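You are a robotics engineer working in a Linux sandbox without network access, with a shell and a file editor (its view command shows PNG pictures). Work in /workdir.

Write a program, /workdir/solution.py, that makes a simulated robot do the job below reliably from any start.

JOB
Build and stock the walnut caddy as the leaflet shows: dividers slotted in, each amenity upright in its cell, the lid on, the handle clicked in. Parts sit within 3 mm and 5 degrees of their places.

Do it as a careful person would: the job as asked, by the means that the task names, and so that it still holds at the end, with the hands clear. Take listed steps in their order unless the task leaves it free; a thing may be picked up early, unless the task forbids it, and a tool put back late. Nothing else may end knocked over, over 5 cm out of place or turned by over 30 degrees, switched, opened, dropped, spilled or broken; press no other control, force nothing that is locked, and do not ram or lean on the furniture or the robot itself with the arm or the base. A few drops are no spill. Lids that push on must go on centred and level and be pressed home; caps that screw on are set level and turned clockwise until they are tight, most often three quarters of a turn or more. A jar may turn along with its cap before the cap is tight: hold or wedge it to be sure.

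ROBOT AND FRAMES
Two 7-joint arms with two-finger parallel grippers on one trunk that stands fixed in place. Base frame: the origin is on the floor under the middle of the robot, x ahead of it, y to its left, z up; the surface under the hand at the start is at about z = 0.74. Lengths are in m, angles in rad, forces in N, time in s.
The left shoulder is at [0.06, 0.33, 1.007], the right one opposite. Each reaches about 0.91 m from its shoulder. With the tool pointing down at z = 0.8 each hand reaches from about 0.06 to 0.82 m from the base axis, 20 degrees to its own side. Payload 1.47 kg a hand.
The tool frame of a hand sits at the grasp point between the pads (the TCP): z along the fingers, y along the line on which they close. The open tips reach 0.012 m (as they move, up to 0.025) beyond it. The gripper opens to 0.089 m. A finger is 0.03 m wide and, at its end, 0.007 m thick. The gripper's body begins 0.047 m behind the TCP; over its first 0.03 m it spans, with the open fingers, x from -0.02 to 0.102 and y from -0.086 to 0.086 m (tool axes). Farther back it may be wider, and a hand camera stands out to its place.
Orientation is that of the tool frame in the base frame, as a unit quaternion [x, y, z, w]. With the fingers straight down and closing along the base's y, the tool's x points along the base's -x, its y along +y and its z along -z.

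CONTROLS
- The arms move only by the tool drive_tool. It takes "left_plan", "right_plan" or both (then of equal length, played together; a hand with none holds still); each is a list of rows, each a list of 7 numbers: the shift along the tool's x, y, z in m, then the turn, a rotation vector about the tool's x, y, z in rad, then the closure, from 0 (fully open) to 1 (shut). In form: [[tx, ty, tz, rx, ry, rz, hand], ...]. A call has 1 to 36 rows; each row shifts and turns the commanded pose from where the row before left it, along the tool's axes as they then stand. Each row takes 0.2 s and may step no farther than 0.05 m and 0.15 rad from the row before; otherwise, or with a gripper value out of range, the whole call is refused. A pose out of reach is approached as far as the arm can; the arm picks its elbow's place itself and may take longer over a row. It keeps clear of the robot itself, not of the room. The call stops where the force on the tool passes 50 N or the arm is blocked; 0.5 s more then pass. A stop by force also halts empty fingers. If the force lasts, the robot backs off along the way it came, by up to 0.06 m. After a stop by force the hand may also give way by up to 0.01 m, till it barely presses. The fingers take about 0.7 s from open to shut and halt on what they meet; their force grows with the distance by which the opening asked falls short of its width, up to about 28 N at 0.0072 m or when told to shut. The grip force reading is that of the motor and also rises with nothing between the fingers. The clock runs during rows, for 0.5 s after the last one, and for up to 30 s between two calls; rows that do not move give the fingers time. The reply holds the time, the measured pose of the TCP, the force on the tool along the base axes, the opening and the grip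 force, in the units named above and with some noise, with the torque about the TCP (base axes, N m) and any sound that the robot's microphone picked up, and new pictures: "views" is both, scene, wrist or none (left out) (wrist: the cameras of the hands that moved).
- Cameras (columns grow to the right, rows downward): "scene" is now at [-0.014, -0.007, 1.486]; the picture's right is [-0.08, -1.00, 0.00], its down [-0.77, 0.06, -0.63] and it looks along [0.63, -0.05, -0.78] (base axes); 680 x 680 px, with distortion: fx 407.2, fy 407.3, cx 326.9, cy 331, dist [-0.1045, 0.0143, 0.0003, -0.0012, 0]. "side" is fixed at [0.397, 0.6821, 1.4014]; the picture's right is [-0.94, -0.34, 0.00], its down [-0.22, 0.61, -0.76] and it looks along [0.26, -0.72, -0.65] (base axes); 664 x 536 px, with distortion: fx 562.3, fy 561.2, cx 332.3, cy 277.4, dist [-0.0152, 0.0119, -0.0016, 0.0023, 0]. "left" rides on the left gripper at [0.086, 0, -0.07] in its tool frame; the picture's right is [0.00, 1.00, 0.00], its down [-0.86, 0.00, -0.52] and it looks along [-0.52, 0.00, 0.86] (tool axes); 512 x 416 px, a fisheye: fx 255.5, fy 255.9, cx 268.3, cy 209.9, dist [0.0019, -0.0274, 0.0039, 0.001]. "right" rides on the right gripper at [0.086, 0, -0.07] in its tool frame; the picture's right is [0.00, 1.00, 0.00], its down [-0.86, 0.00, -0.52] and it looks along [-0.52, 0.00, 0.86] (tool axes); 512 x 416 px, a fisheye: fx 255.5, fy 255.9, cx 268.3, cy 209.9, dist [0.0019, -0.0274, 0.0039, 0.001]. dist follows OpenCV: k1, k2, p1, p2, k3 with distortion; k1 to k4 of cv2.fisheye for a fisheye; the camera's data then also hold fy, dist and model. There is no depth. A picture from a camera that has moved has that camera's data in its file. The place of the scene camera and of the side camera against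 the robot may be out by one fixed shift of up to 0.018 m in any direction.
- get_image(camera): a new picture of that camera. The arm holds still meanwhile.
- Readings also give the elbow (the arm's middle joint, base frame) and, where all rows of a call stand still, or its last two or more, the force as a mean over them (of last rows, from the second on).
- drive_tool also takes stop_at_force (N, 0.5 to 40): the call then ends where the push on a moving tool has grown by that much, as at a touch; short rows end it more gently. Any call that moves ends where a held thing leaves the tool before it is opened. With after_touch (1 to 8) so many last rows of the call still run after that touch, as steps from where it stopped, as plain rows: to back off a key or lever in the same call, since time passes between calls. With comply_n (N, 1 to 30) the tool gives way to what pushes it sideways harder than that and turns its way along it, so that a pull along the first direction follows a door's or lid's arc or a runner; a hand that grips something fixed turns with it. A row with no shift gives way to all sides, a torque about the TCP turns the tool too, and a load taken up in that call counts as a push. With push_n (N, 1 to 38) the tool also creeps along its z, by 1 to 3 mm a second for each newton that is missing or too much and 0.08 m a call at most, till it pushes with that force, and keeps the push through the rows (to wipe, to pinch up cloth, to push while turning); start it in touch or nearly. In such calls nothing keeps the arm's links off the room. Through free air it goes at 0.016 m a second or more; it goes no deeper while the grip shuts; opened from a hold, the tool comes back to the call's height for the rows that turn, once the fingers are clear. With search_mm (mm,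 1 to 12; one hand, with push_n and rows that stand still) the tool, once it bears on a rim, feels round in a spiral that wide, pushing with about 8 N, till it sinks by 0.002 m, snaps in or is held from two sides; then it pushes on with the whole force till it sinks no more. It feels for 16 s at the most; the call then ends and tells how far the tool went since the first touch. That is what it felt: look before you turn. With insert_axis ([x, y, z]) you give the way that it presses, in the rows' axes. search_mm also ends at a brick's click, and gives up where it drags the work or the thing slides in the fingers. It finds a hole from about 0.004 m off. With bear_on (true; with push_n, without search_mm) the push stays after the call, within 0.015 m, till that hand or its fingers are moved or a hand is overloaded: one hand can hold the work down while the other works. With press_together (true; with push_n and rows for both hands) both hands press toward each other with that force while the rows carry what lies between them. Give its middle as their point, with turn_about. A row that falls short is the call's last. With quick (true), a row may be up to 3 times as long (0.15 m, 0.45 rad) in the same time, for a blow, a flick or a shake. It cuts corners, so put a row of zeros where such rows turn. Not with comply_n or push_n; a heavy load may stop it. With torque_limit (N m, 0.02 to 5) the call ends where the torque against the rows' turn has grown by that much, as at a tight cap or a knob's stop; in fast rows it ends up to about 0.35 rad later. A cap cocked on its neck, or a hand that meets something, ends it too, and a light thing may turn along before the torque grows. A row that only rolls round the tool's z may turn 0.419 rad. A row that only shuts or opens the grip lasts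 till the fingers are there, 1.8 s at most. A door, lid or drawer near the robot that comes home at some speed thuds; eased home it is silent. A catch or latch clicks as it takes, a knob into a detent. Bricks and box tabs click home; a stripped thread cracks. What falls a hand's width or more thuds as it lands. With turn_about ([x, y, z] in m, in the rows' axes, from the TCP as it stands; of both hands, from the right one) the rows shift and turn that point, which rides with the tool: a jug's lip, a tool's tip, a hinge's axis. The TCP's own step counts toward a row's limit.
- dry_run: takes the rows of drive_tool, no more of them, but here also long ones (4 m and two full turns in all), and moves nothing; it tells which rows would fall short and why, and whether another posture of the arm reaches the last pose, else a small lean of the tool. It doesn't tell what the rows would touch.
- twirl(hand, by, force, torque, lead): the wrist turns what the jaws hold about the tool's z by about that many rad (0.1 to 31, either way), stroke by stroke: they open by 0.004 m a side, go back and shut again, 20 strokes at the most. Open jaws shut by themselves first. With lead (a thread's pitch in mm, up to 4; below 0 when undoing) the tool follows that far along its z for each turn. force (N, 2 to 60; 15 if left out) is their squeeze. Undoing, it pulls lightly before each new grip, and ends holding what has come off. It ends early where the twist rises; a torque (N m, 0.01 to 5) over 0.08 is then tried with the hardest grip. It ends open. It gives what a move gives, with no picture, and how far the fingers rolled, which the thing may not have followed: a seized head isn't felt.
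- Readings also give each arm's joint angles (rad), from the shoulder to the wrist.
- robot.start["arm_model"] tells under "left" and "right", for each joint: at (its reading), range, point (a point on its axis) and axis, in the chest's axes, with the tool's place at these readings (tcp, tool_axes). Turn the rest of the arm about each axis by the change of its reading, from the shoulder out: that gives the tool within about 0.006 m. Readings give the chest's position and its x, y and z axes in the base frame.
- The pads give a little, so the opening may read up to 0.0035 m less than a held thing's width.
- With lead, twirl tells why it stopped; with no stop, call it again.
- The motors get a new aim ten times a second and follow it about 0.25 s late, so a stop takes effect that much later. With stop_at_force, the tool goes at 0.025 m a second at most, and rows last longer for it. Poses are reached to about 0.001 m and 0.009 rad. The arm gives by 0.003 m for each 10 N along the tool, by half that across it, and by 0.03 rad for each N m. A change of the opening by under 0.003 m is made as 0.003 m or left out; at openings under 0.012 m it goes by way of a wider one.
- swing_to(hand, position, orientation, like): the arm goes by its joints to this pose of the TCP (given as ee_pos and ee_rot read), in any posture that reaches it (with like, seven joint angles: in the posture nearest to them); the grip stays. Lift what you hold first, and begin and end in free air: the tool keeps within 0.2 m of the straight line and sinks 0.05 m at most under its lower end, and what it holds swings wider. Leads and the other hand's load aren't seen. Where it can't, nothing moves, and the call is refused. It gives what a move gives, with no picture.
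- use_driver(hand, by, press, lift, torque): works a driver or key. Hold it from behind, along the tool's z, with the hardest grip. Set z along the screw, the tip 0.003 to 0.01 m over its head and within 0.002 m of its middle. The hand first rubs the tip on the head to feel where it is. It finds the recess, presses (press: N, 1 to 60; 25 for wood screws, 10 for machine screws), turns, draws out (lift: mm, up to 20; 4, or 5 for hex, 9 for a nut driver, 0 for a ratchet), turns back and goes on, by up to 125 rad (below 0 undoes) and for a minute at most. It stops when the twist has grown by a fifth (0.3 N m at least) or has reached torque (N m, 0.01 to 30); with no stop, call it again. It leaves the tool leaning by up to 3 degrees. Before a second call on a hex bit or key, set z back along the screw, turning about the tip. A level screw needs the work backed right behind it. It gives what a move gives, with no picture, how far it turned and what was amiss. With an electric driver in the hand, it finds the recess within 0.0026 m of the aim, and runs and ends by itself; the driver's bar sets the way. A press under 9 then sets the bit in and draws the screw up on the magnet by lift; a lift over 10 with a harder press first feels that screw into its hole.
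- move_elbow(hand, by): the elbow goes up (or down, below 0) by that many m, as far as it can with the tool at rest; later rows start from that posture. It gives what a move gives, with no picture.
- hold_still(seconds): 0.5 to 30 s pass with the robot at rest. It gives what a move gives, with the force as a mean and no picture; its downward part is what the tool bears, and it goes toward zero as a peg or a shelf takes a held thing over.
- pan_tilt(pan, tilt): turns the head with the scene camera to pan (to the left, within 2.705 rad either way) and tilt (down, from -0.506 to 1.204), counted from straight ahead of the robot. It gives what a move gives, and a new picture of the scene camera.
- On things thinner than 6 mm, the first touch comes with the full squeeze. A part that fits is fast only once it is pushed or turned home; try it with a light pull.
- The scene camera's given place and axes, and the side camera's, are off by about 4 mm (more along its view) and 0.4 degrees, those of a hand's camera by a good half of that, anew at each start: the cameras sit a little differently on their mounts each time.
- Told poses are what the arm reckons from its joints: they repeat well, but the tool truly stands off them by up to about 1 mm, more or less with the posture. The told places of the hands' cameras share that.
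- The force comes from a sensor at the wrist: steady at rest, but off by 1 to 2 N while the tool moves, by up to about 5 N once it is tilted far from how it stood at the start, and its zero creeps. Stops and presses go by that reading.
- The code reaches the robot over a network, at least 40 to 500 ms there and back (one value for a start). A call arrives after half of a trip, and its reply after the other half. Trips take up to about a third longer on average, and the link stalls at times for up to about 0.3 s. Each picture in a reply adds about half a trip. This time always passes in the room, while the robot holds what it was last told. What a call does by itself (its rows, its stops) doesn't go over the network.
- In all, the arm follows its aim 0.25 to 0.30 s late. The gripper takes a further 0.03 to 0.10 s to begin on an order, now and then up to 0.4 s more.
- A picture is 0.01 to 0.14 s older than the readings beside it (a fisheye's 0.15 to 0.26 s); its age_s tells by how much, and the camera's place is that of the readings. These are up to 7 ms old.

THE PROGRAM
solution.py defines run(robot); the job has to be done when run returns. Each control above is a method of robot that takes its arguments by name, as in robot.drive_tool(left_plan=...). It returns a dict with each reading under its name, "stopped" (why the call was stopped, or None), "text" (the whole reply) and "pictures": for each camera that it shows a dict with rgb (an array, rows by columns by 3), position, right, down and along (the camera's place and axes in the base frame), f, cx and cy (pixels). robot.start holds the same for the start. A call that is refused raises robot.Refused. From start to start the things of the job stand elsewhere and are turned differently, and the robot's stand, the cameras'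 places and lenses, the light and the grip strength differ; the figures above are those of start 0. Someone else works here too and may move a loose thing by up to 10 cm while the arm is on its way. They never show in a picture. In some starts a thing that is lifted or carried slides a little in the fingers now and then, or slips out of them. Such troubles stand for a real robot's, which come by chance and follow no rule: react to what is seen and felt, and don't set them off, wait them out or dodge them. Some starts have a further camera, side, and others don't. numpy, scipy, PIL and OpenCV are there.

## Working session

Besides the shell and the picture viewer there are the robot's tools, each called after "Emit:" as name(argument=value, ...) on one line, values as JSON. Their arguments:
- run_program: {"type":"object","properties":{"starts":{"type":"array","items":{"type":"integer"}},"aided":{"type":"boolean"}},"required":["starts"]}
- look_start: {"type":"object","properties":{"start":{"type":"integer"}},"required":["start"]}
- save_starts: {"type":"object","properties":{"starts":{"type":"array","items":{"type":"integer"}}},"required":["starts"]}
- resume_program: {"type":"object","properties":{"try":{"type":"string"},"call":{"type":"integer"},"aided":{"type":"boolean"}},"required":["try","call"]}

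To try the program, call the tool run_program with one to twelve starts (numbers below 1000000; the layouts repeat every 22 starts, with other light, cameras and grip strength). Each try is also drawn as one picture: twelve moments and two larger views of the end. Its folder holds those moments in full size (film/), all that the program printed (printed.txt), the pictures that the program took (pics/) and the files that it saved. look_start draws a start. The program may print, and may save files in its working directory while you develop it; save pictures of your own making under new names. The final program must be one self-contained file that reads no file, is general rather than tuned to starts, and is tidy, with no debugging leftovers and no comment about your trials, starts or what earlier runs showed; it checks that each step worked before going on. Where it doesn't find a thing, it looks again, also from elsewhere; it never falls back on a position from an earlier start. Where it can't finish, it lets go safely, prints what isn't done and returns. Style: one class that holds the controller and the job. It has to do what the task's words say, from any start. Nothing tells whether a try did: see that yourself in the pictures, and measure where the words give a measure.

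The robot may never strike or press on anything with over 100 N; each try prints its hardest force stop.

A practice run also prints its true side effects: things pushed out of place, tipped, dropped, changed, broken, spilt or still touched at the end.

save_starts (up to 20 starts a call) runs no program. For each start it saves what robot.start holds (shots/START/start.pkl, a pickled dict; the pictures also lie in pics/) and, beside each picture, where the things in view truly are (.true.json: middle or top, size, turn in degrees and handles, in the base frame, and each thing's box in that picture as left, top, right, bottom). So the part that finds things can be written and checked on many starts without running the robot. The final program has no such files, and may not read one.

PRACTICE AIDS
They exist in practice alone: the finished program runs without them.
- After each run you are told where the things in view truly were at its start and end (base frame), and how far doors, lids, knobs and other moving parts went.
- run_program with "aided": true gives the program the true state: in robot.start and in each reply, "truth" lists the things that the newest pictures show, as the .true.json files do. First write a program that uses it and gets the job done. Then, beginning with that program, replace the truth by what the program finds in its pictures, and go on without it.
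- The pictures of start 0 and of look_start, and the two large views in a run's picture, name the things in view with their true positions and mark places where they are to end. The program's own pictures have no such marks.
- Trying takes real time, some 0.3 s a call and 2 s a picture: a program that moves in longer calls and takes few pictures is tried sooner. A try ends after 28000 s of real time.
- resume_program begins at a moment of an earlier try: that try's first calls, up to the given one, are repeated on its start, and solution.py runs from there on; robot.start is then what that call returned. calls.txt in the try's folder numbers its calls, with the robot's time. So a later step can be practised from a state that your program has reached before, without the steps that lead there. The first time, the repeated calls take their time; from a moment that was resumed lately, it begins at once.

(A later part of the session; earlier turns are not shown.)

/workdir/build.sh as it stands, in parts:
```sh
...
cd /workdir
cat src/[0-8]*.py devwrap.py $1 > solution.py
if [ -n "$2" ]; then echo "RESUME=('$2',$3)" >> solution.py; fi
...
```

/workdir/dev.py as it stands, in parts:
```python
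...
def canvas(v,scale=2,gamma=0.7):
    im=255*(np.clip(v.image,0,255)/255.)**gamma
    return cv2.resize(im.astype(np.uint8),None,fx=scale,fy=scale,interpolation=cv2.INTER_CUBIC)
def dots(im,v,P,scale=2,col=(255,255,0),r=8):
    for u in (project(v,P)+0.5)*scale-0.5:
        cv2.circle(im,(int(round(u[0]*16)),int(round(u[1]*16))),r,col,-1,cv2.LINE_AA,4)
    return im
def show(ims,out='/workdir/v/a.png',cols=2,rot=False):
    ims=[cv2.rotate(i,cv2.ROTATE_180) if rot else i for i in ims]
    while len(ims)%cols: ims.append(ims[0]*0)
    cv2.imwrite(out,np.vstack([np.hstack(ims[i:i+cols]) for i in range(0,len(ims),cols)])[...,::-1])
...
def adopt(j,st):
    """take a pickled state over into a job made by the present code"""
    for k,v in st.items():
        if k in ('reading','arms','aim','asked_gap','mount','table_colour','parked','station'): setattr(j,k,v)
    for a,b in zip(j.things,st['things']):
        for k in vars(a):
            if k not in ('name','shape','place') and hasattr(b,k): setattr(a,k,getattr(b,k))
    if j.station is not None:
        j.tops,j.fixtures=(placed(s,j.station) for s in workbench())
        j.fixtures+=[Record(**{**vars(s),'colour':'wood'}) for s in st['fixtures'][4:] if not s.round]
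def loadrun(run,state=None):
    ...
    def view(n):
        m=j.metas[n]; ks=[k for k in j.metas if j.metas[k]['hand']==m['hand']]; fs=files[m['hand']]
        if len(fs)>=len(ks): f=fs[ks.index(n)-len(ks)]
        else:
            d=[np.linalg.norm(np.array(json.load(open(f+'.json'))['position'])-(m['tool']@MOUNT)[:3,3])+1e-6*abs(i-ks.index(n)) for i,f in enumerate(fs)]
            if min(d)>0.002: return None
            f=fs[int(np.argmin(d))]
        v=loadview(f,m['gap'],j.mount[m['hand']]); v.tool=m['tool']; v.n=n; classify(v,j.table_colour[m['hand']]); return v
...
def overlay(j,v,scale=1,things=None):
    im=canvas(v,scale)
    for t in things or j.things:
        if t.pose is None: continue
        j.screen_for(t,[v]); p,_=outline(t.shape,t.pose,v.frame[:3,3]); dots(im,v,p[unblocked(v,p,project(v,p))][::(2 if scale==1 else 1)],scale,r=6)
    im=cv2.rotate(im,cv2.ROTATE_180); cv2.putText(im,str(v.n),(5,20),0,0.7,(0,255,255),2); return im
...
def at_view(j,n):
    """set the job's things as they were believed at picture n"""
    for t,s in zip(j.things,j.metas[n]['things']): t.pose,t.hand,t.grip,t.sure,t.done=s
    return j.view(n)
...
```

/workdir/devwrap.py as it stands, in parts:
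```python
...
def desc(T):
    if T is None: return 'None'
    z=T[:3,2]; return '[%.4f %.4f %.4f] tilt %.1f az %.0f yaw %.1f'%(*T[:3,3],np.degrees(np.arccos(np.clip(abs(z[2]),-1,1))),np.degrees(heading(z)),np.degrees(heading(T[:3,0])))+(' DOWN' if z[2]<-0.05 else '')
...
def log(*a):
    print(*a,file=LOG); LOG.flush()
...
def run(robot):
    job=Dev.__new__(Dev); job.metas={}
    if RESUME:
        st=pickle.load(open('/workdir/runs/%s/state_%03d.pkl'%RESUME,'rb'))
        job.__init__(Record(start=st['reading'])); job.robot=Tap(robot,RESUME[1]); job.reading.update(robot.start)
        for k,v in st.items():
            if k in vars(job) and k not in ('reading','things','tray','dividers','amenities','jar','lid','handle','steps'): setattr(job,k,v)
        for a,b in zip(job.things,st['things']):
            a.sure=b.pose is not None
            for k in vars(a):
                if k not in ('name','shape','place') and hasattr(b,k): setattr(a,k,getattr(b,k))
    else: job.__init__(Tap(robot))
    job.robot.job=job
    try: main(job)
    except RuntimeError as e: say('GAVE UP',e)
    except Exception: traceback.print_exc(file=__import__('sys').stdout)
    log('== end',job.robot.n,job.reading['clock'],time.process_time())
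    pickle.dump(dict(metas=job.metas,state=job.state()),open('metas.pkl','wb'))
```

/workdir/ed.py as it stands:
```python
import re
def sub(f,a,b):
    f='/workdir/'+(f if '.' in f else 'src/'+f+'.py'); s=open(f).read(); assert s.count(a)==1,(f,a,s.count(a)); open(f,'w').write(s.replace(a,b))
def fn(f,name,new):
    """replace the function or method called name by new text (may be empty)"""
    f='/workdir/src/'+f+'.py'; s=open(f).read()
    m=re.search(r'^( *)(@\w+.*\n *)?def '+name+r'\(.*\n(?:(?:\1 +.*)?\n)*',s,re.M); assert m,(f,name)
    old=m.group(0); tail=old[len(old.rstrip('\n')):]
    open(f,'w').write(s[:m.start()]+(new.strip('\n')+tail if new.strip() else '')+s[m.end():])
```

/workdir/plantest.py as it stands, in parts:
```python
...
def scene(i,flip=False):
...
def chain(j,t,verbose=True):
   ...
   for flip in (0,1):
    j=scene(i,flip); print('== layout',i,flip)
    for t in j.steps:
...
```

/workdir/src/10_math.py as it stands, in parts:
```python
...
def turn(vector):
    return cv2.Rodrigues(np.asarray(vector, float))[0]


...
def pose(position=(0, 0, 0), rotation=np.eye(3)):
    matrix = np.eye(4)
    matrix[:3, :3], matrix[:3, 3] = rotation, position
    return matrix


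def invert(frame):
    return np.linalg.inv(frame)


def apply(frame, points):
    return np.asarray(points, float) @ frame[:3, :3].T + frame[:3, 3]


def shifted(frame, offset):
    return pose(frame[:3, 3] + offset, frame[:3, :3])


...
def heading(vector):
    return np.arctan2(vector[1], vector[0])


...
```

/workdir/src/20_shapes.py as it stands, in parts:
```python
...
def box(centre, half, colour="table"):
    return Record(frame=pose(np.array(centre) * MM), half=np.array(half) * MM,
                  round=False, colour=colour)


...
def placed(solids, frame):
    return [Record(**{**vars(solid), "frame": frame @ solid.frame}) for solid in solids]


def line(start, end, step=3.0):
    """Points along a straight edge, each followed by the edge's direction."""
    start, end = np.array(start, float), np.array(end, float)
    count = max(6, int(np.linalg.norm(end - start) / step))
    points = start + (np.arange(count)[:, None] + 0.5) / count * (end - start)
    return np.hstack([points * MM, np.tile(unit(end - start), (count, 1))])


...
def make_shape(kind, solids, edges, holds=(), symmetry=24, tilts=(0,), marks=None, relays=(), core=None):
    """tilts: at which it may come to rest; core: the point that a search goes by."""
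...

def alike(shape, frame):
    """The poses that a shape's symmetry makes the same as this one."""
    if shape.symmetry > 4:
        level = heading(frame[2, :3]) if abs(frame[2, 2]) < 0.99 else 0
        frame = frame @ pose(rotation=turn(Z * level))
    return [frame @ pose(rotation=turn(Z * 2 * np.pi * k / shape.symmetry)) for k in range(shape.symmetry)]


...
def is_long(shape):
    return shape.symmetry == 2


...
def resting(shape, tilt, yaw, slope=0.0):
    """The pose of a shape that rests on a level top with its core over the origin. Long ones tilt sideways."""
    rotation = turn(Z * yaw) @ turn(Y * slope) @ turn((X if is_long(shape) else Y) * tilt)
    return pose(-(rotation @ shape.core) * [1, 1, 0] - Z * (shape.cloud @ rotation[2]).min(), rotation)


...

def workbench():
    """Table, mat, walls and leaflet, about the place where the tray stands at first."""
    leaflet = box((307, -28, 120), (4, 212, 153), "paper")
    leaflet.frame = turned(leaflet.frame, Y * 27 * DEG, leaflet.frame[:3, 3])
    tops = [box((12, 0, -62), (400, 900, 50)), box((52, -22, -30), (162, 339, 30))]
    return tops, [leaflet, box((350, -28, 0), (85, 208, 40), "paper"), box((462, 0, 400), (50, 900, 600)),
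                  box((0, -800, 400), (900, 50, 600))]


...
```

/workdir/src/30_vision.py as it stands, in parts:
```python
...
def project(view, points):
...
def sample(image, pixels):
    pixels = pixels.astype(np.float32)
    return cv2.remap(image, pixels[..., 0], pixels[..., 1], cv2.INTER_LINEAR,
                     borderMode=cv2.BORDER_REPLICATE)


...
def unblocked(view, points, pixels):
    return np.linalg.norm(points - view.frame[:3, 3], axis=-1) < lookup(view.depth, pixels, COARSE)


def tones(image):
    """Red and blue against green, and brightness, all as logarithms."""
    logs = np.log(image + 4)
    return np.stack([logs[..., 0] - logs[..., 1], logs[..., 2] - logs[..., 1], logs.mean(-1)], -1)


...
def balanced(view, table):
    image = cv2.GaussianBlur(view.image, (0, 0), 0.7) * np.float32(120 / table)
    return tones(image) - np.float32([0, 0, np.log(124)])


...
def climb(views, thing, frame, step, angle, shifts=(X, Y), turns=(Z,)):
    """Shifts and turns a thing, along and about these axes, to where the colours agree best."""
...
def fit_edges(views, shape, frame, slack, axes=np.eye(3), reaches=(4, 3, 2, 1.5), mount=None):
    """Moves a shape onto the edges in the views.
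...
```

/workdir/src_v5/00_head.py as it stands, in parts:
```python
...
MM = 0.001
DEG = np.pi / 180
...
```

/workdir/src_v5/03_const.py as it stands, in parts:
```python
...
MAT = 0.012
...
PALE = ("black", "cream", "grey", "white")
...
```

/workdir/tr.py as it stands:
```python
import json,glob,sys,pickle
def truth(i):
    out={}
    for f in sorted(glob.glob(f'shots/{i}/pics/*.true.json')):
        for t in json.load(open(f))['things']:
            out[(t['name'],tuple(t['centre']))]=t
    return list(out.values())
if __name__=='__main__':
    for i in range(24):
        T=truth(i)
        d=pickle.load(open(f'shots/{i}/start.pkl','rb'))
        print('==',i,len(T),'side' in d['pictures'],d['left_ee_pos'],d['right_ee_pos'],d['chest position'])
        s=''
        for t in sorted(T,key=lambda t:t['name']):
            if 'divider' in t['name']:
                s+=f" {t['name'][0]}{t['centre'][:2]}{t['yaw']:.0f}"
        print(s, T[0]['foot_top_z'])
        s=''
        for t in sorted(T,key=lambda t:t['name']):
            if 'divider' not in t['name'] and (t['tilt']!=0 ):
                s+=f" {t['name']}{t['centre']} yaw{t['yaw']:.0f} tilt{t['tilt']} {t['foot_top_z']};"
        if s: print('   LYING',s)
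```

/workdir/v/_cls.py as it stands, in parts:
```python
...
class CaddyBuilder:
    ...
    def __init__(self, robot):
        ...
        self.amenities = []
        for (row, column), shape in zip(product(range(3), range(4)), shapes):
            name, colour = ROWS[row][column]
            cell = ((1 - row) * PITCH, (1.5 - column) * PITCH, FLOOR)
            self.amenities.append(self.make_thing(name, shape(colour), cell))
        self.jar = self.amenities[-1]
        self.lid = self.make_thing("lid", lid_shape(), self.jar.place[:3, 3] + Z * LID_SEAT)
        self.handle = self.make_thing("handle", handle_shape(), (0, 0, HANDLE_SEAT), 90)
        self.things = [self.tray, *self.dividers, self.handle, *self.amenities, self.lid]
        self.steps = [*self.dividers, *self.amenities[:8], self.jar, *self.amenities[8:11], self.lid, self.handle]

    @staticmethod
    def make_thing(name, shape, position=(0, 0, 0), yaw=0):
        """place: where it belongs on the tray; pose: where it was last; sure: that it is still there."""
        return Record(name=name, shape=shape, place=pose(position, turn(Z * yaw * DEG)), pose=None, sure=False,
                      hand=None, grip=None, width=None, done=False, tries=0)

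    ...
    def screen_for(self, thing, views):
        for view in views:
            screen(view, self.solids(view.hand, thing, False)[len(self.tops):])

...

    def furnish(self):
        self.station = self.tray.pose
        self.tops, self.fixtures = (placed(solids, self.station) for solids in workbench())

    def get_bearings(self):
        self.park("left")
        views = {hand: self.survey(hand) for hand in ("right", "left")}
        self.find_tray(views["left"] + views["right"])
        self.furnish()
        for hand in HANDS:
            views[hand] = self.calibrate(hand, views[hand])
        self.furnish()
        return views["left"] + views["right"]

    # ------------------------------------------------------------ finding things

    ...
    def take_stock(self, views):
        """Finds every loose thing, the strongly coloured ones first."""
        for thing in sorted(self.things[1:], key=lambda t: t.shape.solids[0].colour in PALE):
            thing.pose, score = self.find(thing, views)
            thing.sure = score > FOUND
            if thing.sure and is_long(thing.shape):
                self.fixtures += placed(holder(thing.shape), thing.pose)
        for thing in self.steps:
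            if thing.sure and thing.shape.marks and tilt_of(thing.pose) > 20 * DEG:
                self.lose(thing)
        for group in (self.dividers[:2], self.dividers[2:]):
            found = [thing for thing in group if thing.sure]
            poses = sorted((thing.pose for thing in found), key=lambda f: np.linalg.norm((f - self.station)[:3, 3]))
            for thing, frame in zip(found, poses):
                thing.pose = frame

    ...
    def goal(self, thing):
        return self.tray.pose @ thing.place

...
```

```bash
cd /workdir && cat > e1.py <<'EOF'
from ed import *
fn('20_shapes','workbench','''
def workbench():
    """Table, mat and walls, about the place where the tray stands at first."""
    return ([box((12, 0, -62), (400, 900, 50)), box((52, -22, -30), (162, 339, 30))],
            [box((462, 0, 400), (50, 900, 600)), box((0, -800, 400), (900, 50, 600))])
''')
sub('20_shapes','def alike(','''def leaflet_shape():
    """A card that leans back over its foot, from the middle of its fold."""
    lean = pose(rotation=turn(Y * 30 * DEG))
    solids = placed([box((1.5, 0, 148.5), (1.5, 210, 148.5), "paper")], lean) + [box((75, 0, 1), (75, 210, 1), "paper")]
    corners = apply(lean, [(0, -210, 0), (0, -210, 297), (0, 210, 297), (0, 210, 0)])
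    return make_shape("leaflet", solids, [line(corners[k - 1], corners[k], 6) for k in range(4)])


def alike(''')
sub('50_class','''        self.things = [self.tray, *self.dividers, self.handle, *self.amenities, self.lid]
''','''        self.leaflet = self.make_thing("leaflet", leaflet_shape())
''')
sub('50_class','''self.lid, self.handle]
''','''self.lid, self.handle]
        self.things = [self.tray, self.leaflet, *self.steps]
''')
fn('55_look','furnish','''
    def furnish(self):
        self.station = self.tray.pose
        self.tops, self.fixtures = (placed(solids, self.station) for solids in workbench())
        self.leaflet.pose, self.leaflet.sure = self.station @ pose((0.234, -0.015, -MAT)), True

    def fit_leaflet(self, views):
        self.screen_for(self.leaflet, views)
        frame, _ = climb(views, self.leaflet, self.leaflet.pose, 5 * MM, DEG)
        slack = [0.01, 0.01, 1e-5, 1e-5, 1e-5, 0.03]
        frame, support, _ = fit_edges(views, self.leaflet.shape, frame, slack, reaches=(6, 5, 4, 3, 2, 1.5))
        log("leaflet", apply(invert(self.station), frame[:3, 3]), desc(frame), support)
        if support > 0.3:
            self.leaflet.pose = frame
''')
sub('55_look','''        self.furnish()
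        return views["left"] + views["right"]''','''        self.furnish()
        self.fit_leaflet(views["left"] + views["right"])
        return views["left"] + views["right"]''')
sub('55_look','sorted(self.things[1:], key=lambda t: t.shape.solids[0].colour in PALE)','sorted(self.steps, key=lambda t: (t.shape.solids[0].colour in PALE, not is_long(t.shape)))')
# dev helpers: old states hold things in the old order
s=open('dev.py').read()
s=s.replace("""    for a,b in zip(j.things,st['things']):
        for k in vars(a):""","""    j.order=[]; left=list(j.things)
    for b in st['things']:
        a=left.pop([x.name for x in left].index(b.name)); j.order.append(a)
        for k in vars(a):""")
s=s.replace("""        j.fixtures+=[Record(**{**vars(s),'colour':'wood'}) for s in st['fixtures'][4:] if not s.round]""","""        j.fixtures+=[s for s in st['fixtures'] if s.colour=='wood']
        if j.leaflet.pose is None: j.leaflet.pose,j.leaflet.sure=j.station@pose((0.234,-0.015,-MAT)),True""")
s=s.replace("for t,s in zip(j.things,j.metas[n]['things'])","for t,s in zip(j.order,j.metas[n]['things'])")
open('dev.py','w').write(s)
sub('devwrap.py',"'lid','handle','steps')","'lid','handle','steps','leaflet')")
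EOF
python e1.py; cat > t.py <<'EOF'
from dev import *
ims=[]
for run in ('019_start23','019_start35','019_start39','019_start36','019_start30'):
    j=loadrun(run,state=None); ks=[n for n in j.metas if n<56]
    V=[at_view(j,n) for n in ks]; j.furnish(); t0=time.time()
    print(run,j.station[:3,3]); j.fit_leaflet(V); print(time.time()-t0)
    v=max(V,key=lambda v:unblocked(v,*(lambda p:(p,project(v,p)))(apply(j.leaflet.pose,j.leaflet.shape.edges[:,:3]))).sum())
    ims.append(overlay(j,v,1,[j.leaflet]))
show(ims,cols=3)
EOF
python t.py
```

```text
019_start23 [ 0.5584 -0.0442  0.7516]
leaflet [ 0.2348 -0.0233 -0.012 ] [0.7933 -0.0675 0.7396] tilt 0.0 az 8 yaw -0.0 0.6338124572210815
1.7888200283050537
019_start35 [0.5576 0.0545 0.7529]
leaflet [ 0.244  -0.0094 -0.012 ] [0.8016 0.0449 0.7409] tilt 0.0 az 89 yaw 0.1 0.6822061720288903
1.7802610397338867
019_start39 [0.5579 0.0549 0.7516]
leaflet [ 0.2436 -0.0069 -0.012 ] [0.8015 0.0478 0.7396] tilt 0.0 az 108 yaw -1.1 0.5943458251150558
1.0449373722076416
019_start36 [0.6085 0.1554 0.7515]
leaflet [ 0.2492  0.0128 -0.012 ] [0.8577 0.1684 0.7395] tilt 0.0 az -155 yaw -0.2 0.684839432412248
1.735245943069458
019_start30 [0.5575 0.0055 0.7519]
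leaflet [ 0.235  -0.0186 -0.012 ] [0.7925 -0.0131 0.7399] tilt 0.0 az -8 yaw -0.0 0.597103357472021
1.1349012851715088
```

View /workdir/v/a.png

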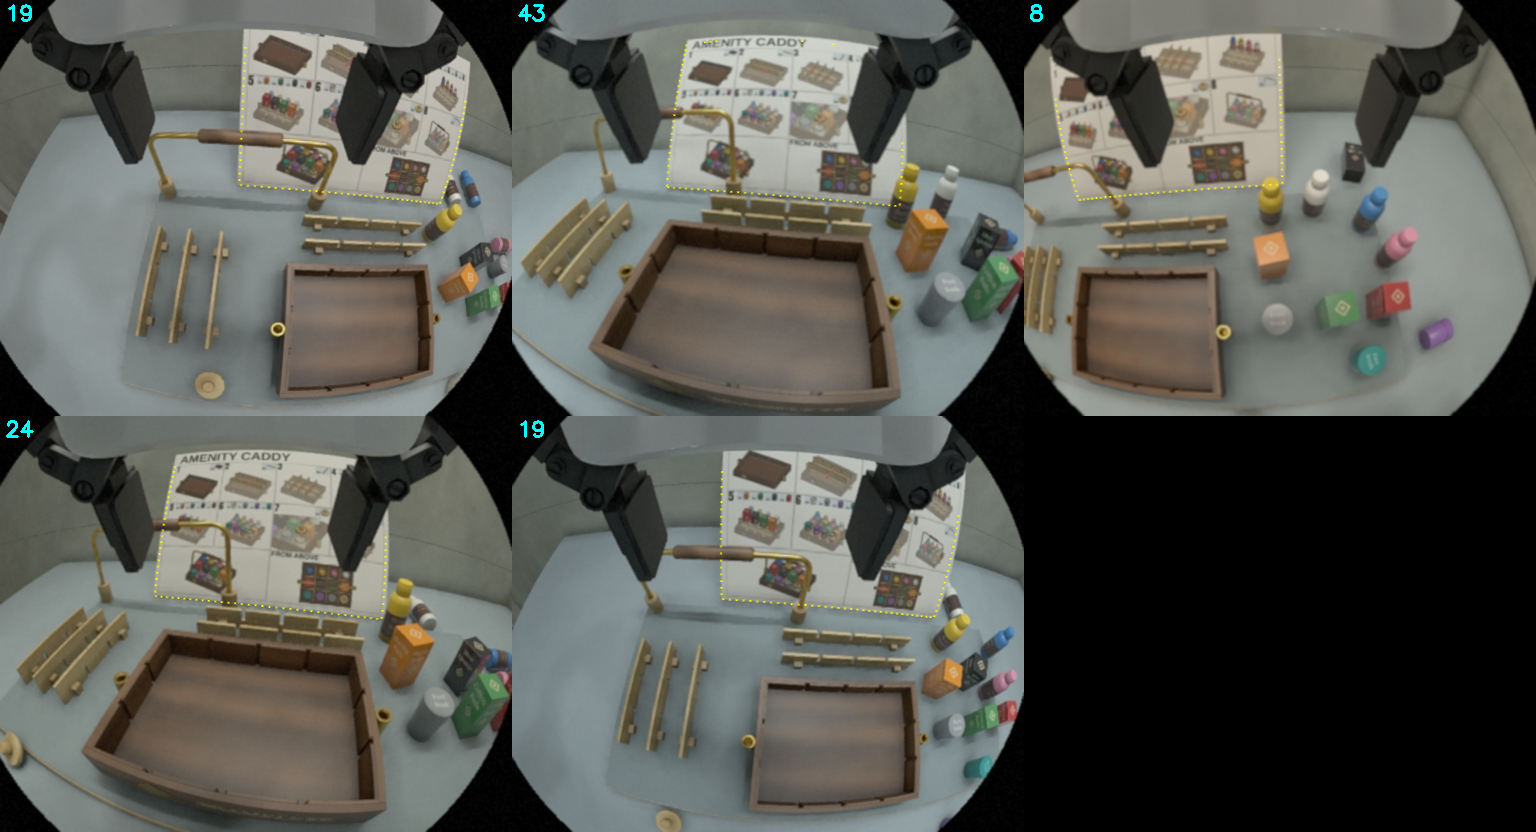

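```bash
cd /workdir && cat > t.py <<'EOF'
from dev import *
from scipy.optimize import minimize
for run,y0,x0 in (('019_start23',-0.0197,0.229),('019_start35',-0.014,0.235),('019_start39',-0.0125,0.235),('019_start36',0.008,0.242)):
    j=loadrun(run,state=None); ks=[n for n in j.metas if n<56]
    V=[at_view(j,n) for n in ks]; j.furnish(); j.screen_for(j.leaflet,V)
    for v in V:
        g=balanced(v,j.table_colour[v.hand]); v.p=np.float32(g[...,0]-g[...,1])
    def score(p,blur):
        x,y,yaw,tilt,w,h=p
        F=j.station@pose((x*MM,y*MM,-MAT),turn(Z*yaw*DEG)@turn(Y*tilt*DEG)); s=0
        def ring_(d):
            c=[(0,-w-d,-d),(0,-w-d,h+d),(0,w+d,h+d),(0,w+d,-d)]
            return apply(F,np.vstack([np.linspace(c[k-1],c[k],40) for k in range(4)])*MM)
        A,B=ring_(-blur),ring_(blur)
        for v in V:
            a,b=project(v,A),project(v,B); ok=unblocked(v,A,a)&unblocked(v,B,b)
            s+=((sample(v.p,a[None])[0]-sample(v.p,b[None])[0]).clip(-0.2,0.2)*ok).sum()
        return -s
    p=np.array([x0*1000,y0*1000,0,29.5,210,305])
    for blur in (6,3,1.5):
        r=minimize(score,p,args=(blur,),method='Nelder-Mead',options=dict(initial_simplex=np.vstack([p,p+np.diag([3,3,0.5,1,3,6])]),xatol=0.1,fatol=0.05)); p=r.x
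    print(run,p.round(1),r.fun)
EOF
python t.py
```

```text
019_start23 [232.  -21.2   0.   32.6 214.5 283.5] -54.170902252197266
019_start35 [241.6 -13.4   0.2  29.  213.  300.9] -46.26394271850586
019_start39 [240.4 -10.7  -1.   33.9 214.2 293.5] -38.59696960449219
019_start36 [246.2  12.1  -0.3  31.6 213.  290.9] -39.40157699584961
```

```bash
cd /workdir && cat > t.py <<'EOF'
from dev import *
ims=[]
for run in ('019_start23','019_start35','019_start39','019_start36','019_start30'):
    j=loadrun(run,state=None); ks=[n for n in j.metas if n<56]
    V=[at_view(j,n) for n in ks]; j.furnish(); j.screen_for(j.leaflet,V); L=j.leaflet
    rel=lambda F:(apply(invert(j.station),F[:3,3])[:2]*1000).round(1).tolist()+[round(heading(F[:3,0])/DEG,1)]
    F,sc=climb(V,L,L.pose,5*MM,DEG); s=str(rel(F))
    for H,tilt in ((297,30),(308,30),(308,28.6)):
      corners = apply(pose(rotation=turn(Y*tilt*DEG)), [(0, -210, 0), (0, -210, H), (0, 210, H), (0, 210, 0)])
      sh=Record(**{**vars(L.shape),'edges':np.vstack([line(corners[k - 1], corners[k], 6) for k in range(4)]),'solids':[]})
      W=[Record(**{**vars(v),'image':np.float32(200*balanced(v,j.table_colour[v.hand])*[1,1,0])}) for v in V]
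      G,sup,_=fit_edges(W,sh,F,[0.01,0.01,1e-5,1e-5,1e-5,0.03],reaches=(9,7,5,4,3,2)); s+='  %s %.2f'%(rel(G),sup)
    print(run,s.replace('np.float64',''))
    if run=='019_start35':
      for v in V:
        for c in corners[:3]:
            P=apply(G,c*MM); u=project(v,P)
            if unblocked(v,P[None],u[None])[0] and np.linalg.norm(P-v.frame[:3,3])<0.42 and len(ims)<15:
                im=canvas(v,5); dots(im,v,apply(G,sh.edges[:,:3]),5,r=20,col=(255,0,255)); ims.append(cv2.rotate(cv2.getRectSubPix(im,(300,300),(float(u[0]*5),float(u[1]*5))),cv2.ROTATE_180))
show(ims,cols=5)
EOF
python t.py
```

```text
019_start23 [227.2, -14.2, (-2.5)]  [232.4, -19.6, (0.1)] 0.69  [232.4, -19.6, (0.1)] 0.69  [232.5, -18.9, (0.1)] 0.71
019_start35 [231.5, -11.1, (-0.7)]  [241.0, -10.6, (0.1)] 0.65  [241.0, -10.7, (0.1)] 0.65  [241.0, -11.6, (0.1)] 0.68
019_start39 [230.9, -12.2, (-0.3)]  [240.4, -8.2, (-1.1)] 0.69  [240.4, -8.2, (-1.1)] 0.69  [240.4, -9.2, (-1.1)] 0.69
019_start36 [230.9, 7.4, (1.5)]  [245.9, 14.4, (-0.2)] 0.74  [245.9, 14.5, (-0.2)] 0.74  [245.9, 13.5, (-0.2)] 0.73
019_start30 [227.1, -21.1, (0.4)]  [233.3, -19.6, (0.0)] 0.69  [233.3, -19.7, (0.0)] 0.69  [233.3, -19.2, (0.0)] 0.71
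```

View /workdir/v/a.png

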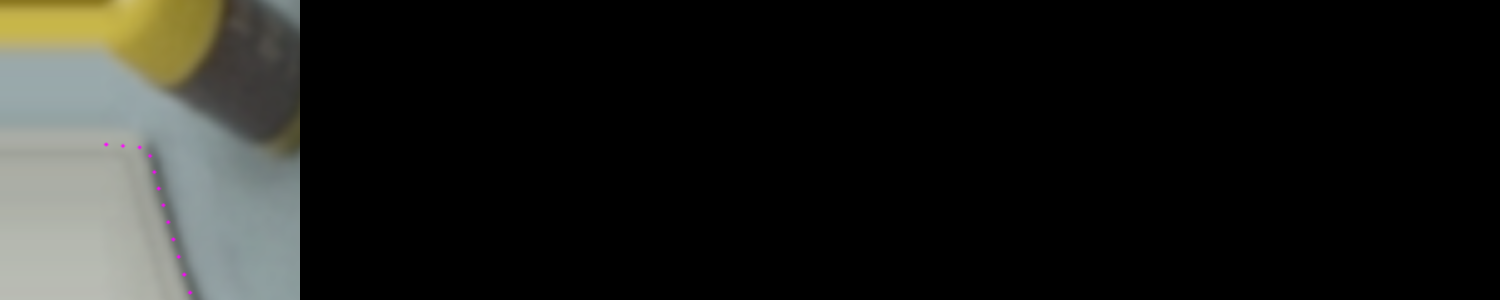

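```bash
cd /workdir && cat > e1.py <<'EOF'
from ed import *
fn('20_shapes','leaflet_shape','''
def leaflet_shape():
    """A card that leans back over its foot, from the middle of its fold."""
    lean = pose(rotation=turn(Y * 27 * DEG))
    solids = placed([box((1, 0, 152), (1.5, 210, 152), "paper")], lean) + [box((75, 0, 1), (75, 210, 1), "paper")]
    corners = apply(lean, [(0, -210, 0), (0, -210, 304), (0, 210, 304), (0, 210, 0)])
    return make_shape("leaflet", solids, [line(corners[k - 1], corners[k], 6) for k in range(4)])
''')
fn('55_look','fit_leaflet','''
    def fit_leaflet(self, views):
        """Fits the leaflet to the edges of its tint, in which its printed lines hardly show."""
        self.screen_for(self.leaflet, views)
        frame, _ = climb(views, self.leaflet, self.leaflet.pose, 5 * MM, DEG)
        tints = [Record(**{**vars(view), "image": tones(view.image) * np.float32([200, 200, 0])}) for view in views]
        slack = [0.01, 0.01, 1e-5, 1e-5, 1e-5, 0.03]
        frame, support, _ = fit_edges(tints, self.leaflet.shape, frame, slack, reaches=(9, 7, 5, 4, 3, 2))
        log("leaflet", apply(invert(self.station), frame[:3, 3]), desc(frame), support)
        if support > 0.3:
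            self.leaflet.pose = frame
''')
sub('55_look','pose((0.234, -0.015, -MAT))','pose((0.24, -0.005, -MAT))')
sub('dev.py','pose((0.234,-0.015,-MAT))','pose((0.24,-0.005,-MAT))')
EOF
python e1.py; cat > t.py <<'EOF'
from dev import *
ims=[]
for run in ('019_start35','019_start39','019_start36','019_start30','019_start23'):
    j=loadrun(run,state=None); ks=[n for n in j.metas if n<56]
    V=[at_view(j,n) for n in ks]; j.furnish(); j.fit_leaflet(V)
L=j.leaflet; P=j.station[:3,3]+[0.25,-0.24,0.0]
for n in (250,184,252,214,230,19):
    v=j.view(n); s=4; im=canvas(v,s); dots(im,v,apply(L.pose,L.shape.edges[:,:3]),s,r=20,col=(255,0,255))
    u=project(v,P); ims.append(cv2.rotate(cv2.getRectSubPix(im,(400,400),(float(u[0]*s),float(u[1]*s))),cv2.ROTATE_180))
show(ims,cols=3)
EOF
python t.py
```

```text
leaflet [ 0.2411 -0.0131 -0.012 ] [0.7986 0.0412 0.7409] tilt 0.0 az 81 yaw -0.0 0.6892692560895326
leaflet [ 0.2403 -0.0102 -0.012 ] [0.7983 0.0445 0.7396] tilt 0.0 az 3 yaw -1.2 0.7085789129011133
leaflet [ 0.2458  0.0097 -0.012 ] [0.8543 0.1653 0.7395] tilt 0.0 az -169 yaw -0.3 0.731142643764003
leaflet [ 0.2334 -0.0199 -0.012 ] [0.7909 -0.0145 0.7399] tilt 0.0 az -21 yaw -0.0 0.7559523809523809
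leaflet [ 0.2325 -0.019  -0.012 ] [0.7909 -0.0632 0.7396] tilt 0.0 az -10 yaw 0.1 0.7429553264604811
```

View /workdir/v/a.png

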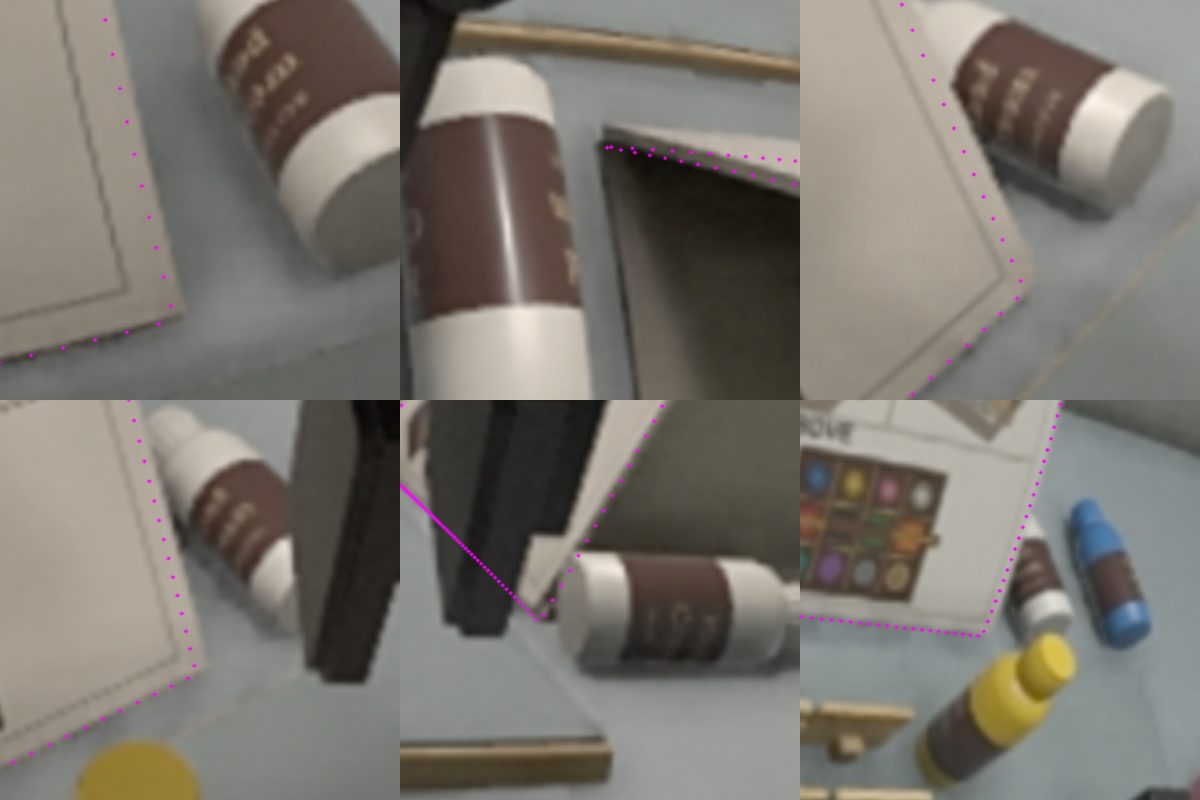

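```bash
cd /workdir && python - <<'EOF'
from ed import *
sub('20_shapes','box((1, 0, 152), (1.5, 210, 152), "paper")','box((0, 0, 152), (3, 211.5, 152), "paper")')
EOF
cat > t.py <<'EOF'
from plantest import *
def put(j,t,tilt,yaw,x,y,z):
    t.pose=shifted(resting(t.shape,tilt*DEG,yaw*DEG),j.station[:3,3]+[x,y,z]); t.tries=0
for i in map(int,sys.argv[1:]):
    j=scene(i); print('== layout',i,j.station[:3,3])
    t=j.dividers[0]
    for a in ((90,90,-0.2,0,-0.012),(-90,90,-0.2,0,-0.012),(129,90,0.106,-0.02,0),(180,90,-0.2,0,-0.012),(90,85,0.02,0,0.04),(-90,20,0,0.16,0.04)):
        put(j,t,*a); print(a,end=''); chain(j,t)
    for x in j.steps[:-2]: x.pose=j.goal(x); x.done=True
    t=j.amenities[8]; t.done=False
    for a in ((180,0,-0.052,0.078,0.01),(180,0,-0.2,0,-0.012)):
        put(j,t,*a); print(a,end=''); chain(j,t)
    t.pose=j.goal(t); t.done=True
    t=j.lid
    for a in ((55,0,-0.15,0.1,-0.012),(128,0,-0.15,0.1,-0.012),(128,200,-0.15,0.1,-0.012),(180,0,-0.15,0.1,-0.012)):
        put(j,t,*a); print(a,end=''); chain(j,t)
    t.pose=j.goal(t); t.done=True
    t=j.handle
    for a in ((88,90,-0.25,0,-0.012),(-88,90,0.02,0.26,0.0),(88,90,0.05,0.26,0.0),(55,90,0.05,0.05,0.0)):
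        put(j,t,*a); print(a,end=''); chain(j,t)
EOF
python t.py 0 14 2>&1 | cut -c1-260
```

```text
== layout 0 [0.558 0.055 0.752]
(90, 90, -0.2, 0, -0.012)  long divider   0.7s FAIL  | relay l (sl0 w5.4 r3.0)>(sl45 w3.4 r30.0) c2.2 g22 >> None
(-90, 90, -0.2, 0, -0.012)  long divider   0.7s FAIL  | relay l (sl0 w2.4 r3.0)>(sl45 w3.4 r30.0) c2.0 g22 >> None
(129, 90, 0.106, -0.02, 0)  long divider   5.8s FAIL  | aside:shaving foam r (sl0 w1.8 r15.4)>(sl0 w1.9 r30.0) c0.1 g22 | aside:long divider l (sl0 w2.0 r2.2)>(sl0 w2.2 r2.2) c1.7 g22 NONE NONE NONE
(180, 90, -0.2, 0, -0.012)  long divider   3.7s FAIL  | aside l (sl0 w2.3 r12.9)>(sl25 w2.9 r8.3) c3.9 g22 | relay r (sl0 w5.3 r3.0)>(sl45 w3.5 r30.0) c2.2 g22 >> None
(90, 85, 0.02, 0, 0.04)  long divider   0.6s FAIL  | relay l (sl0 w5.0 r19.5)>(sl45 w3.5 r30.0) c0.4 g22 >> None
(-90, 20, 0, 0.16, 0.04)  long divider   0.7s FAIL  | relay l (sl0 w0.6 r1.6)>(sl45 w3.5 r30.0) c0.5 g7 >> None
(180, 0, -0.052, 0.078, 0.01)  face scrub     4.3s   | aside l (sl0 w1.2 r2.3)>(sl0 w1.2 r30.0) c0.6 g7 | aside l (sl35 w0.9 r19.3)>(sl55 w1.0 r5.9) c2.9 g22 | aside l (sl35 w1.8 r6.1)>(sl55 w1.8 r11.7) c2.9 g22 | home l (sl0 w1.2 r30.0)>(sl0 w1.2 r2.3) c0.1 g
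(180, 0, -0.2, 0, -0.012)  face scrub     2.5s   | aside r (sl35 w0.9 r19.3)>(sl55 w1.0 r5.9) c2.9 g22 | aside r (sl35 w1.8 r6.1)>(sl55 w1.8 r11.7) c2.9 g22 | home l (sl0 w1.2 r30.0)>(sl0 w1.2 r2.3) c0.1 g22
(55, 0, -0.15, 0.1, -0.012)  lid            0.8s   | aside r (sl20 w1.1 r9.0)>(sl20 w2.5 r9.0) c2.1 g22 | home r (sl35 w2.0 r14.7)>(sl20 w1.8 r7.0) c1.3 g22
(128, 0, -0.15, 0.1, -0.012)  lid            1.3s   | aside r (sl2 w1.0 r12.9)>(sl2 w2.4 r12.9) c1.4 g22 | aside l (sl38 w2.6 r4.9)>(sl35 w2.2 r5.9) c2.9 g22 | home r (sl35 w2.0 r14.7)>(sl20 w1.8 r7.0) c1.3 g22
(128, 200, -0.15, 0.1, -0.012)  lid            0.8s   | aside r (sl38 w0.8 r4.9)>(sl35 w0.7 r5.9) c2.7 g22 | home l (sl35 w1.3 r14.7)>(sl20 w1.3 r7.0) c1.2 g22
(180, 0, -0.15, 0.1, -0.012)  lid            1.9s   | aside l (sl25 w0.6 r9.2)>(sl27 w0.7 r7.0) c2.1 g22 | aside l (sl38 w1.2 r4.9)>(sl35 w1.1 r5.9) c2.7 g22 | home l (sl35 w1.8 r14.7)>(sl20 w1.8 r7.0) c1.3 g22
(88, 90, -0.25, 0, -0.012)  handle         0.6s FAIL  | relay l (sl2 w5.5 r3.4)>(sl45 w3.5 r30.0) c1.2 g22 >> None
(-88, 90, 0.02, 0.26, 0.0)  handle         0.9s FAIL  NONE | relay l (sl2 w1.7 r0.4)>(sl45 w3.5 r30.0) c0.6 g7 >> None
(88, 90, 0.05, 0.26, 0.0)  handle         0.4s FAIL  | relay l (sl2 w4.7 r3.4)>(sl45 w3.5 r30.0) c1.0 g22 >> None
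(55, 90, 0.05, 0.05, 0.0)  handle         2.3s FAIL  NONE NONE NONE NONE NONE
== layout 14 [0.608 0.155 0.752]
(90, 90, -0.2, 0, -0.012)  long divider   0.6s FAIL  | relay l (sl0 w5.1 r3.0)>(sl45 w3.4 r30.0) c2.1 g22 >> None
(-90, 90, -0.2, 0, -0.012)  long divider   0.6s FAIL  | relay l (sl0 w2.1 r3.0)>(sl45 w3.4 r30.0) c2.0 g22 >> None
(129, 90, 0.106, -0.02, 0)  long divider   12.5s FAIL  | aside:shaving foam r (sl10 w3.3 r30.0)>(sl10 w3.0 r30.0) c0.6 g22 NONE NONE NONE NONE
(180, 90, -0.2, 0, -0.012)  long divider   4.2s FAIL  | aside l (sl0 w2.0 r14.2)>(sl25 w2.8 r8.3) c3.9 g22 | relay r (sl0 w5.1 r3.0)>(sl45 w3.4 r30.0) c2.2 g22 >> None
(90, 85, 0.02, 0, 0.04)  long divider   0.5s FAIL  | relay l (sl0 w4.8 r19.5)>(sl45 w3.5 r30.0) c0.4 g22 >> None
(-90, 20, 0, 0.16, 0.04)  long divider   2.6s FAIL  | aside l (sl0 w3.5 r6.5)>(sl0 w2.7 r3.0) c0.8 g7 | relay r (sl0 w5.3 r3.0)>(sl45 w3.5 r30.0) c2.2 g22 >> None
(180, 0, -0.052, 0.078, 0.01)  face scrub     3.8s   | aside l (sl0 w1.0 r2.3)>(sl0 w1.0 r30.0) c0.6 g7 | aside r (sl35 w0.8 r19.3)>(sl55 w0.9 r5.9) c2.9 g22 | aside r (sl35 w1.7 r6.1)>(sl55 w1.6 r11.7) c2.9 g22 | home l (sl0 w0.8 r30.0)>(sl0 w1.0 r2.3) c0.1 g
(180, 0, -0.2, 0, -0.012)  face scrub     1.9s   | aside r (sl35 w0.9 r19.3)>(sl55 w0.9 r5.9) c2.9 g22 | aside r (sl35 w1.7 r6.1)>(sl55 w1.6 r11.7) c2.9 g22 | home l (sl0 w0.8 r30.0)>(sl0 w1.0 r2.3) c0.1 g22
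(55, 0, -0.15, 0.1, -0.012)  lid            0.9s   | aside r (sl20 w1.1 r9.0)>(sl20 w2.5 r9.0) c2.1 g22 | home r (sl35 w2.1 r14.7)>(sl20 w1.9 r7.0) c1.3 g22
(128, 0, -0.15, 0.1, -0.012)  lid            1.1s   | aside l (sl2 w3.3 r12.9)>(sl2 w2.4 r12.9) c1.4 g22 | aside r (sl38 w2.1 r4.9)>(sl35 w2.6 r5.9) c2.9 g22 | home r (sl35 w2.1 r14.7)>(sl20 w1.9 r7.0) c1.3 g22
(128, 200, -0.15, 0.1, -0.012)  lid            0.9s   | aside r (sl38 w0.8 r4.9)>(sl35 w0.7 r5.9) c2.7 g22 | home l (sl35 w1.1 r14.7)>(sl20 w1.1 r7.0) c1.2 g22
(180, 0, -0.15, 0.1, -0.012)  lid            1.1s   | aside r (sl25 w0.8 r9.2)>(sl27 w0.7 r7.0) c2.1 g22 | aside l (sl38 w1.1 r4.9)>(sl35 w1.1 r5.9) c2.7 g22 | home l (sl35 w1.7 r14.7)>(sl20 w1.6 r7.0) c1.3 g22
(88, 90, -0.25, 0, -0.012)  handle         0.3s FAIL  | relay l (sl2 w5.1 r3.4)>(sl45 w3.5 r30.0) c1.1 g22 >> None
(-88, 90, 0.02, 0.26, 0.0)  handle         0.8s FAIL  NONE | relay l (sl2 w1.5 r0.4)>(sl45 w3.5 r30.0) c0.6 g7 >> None
(88, 90, 0.05, 0.26, 0.0)  handle         0.4s FAIL  | relay l (sl2 w4.5 r3.4)>(sl45 w3.5 r30.0) c1.0 g22 >> None
(55, 90, 0.05, 0.05, 0.0)  handle         1.7s FAIL  NONE NONE NONE NONE NONE
```

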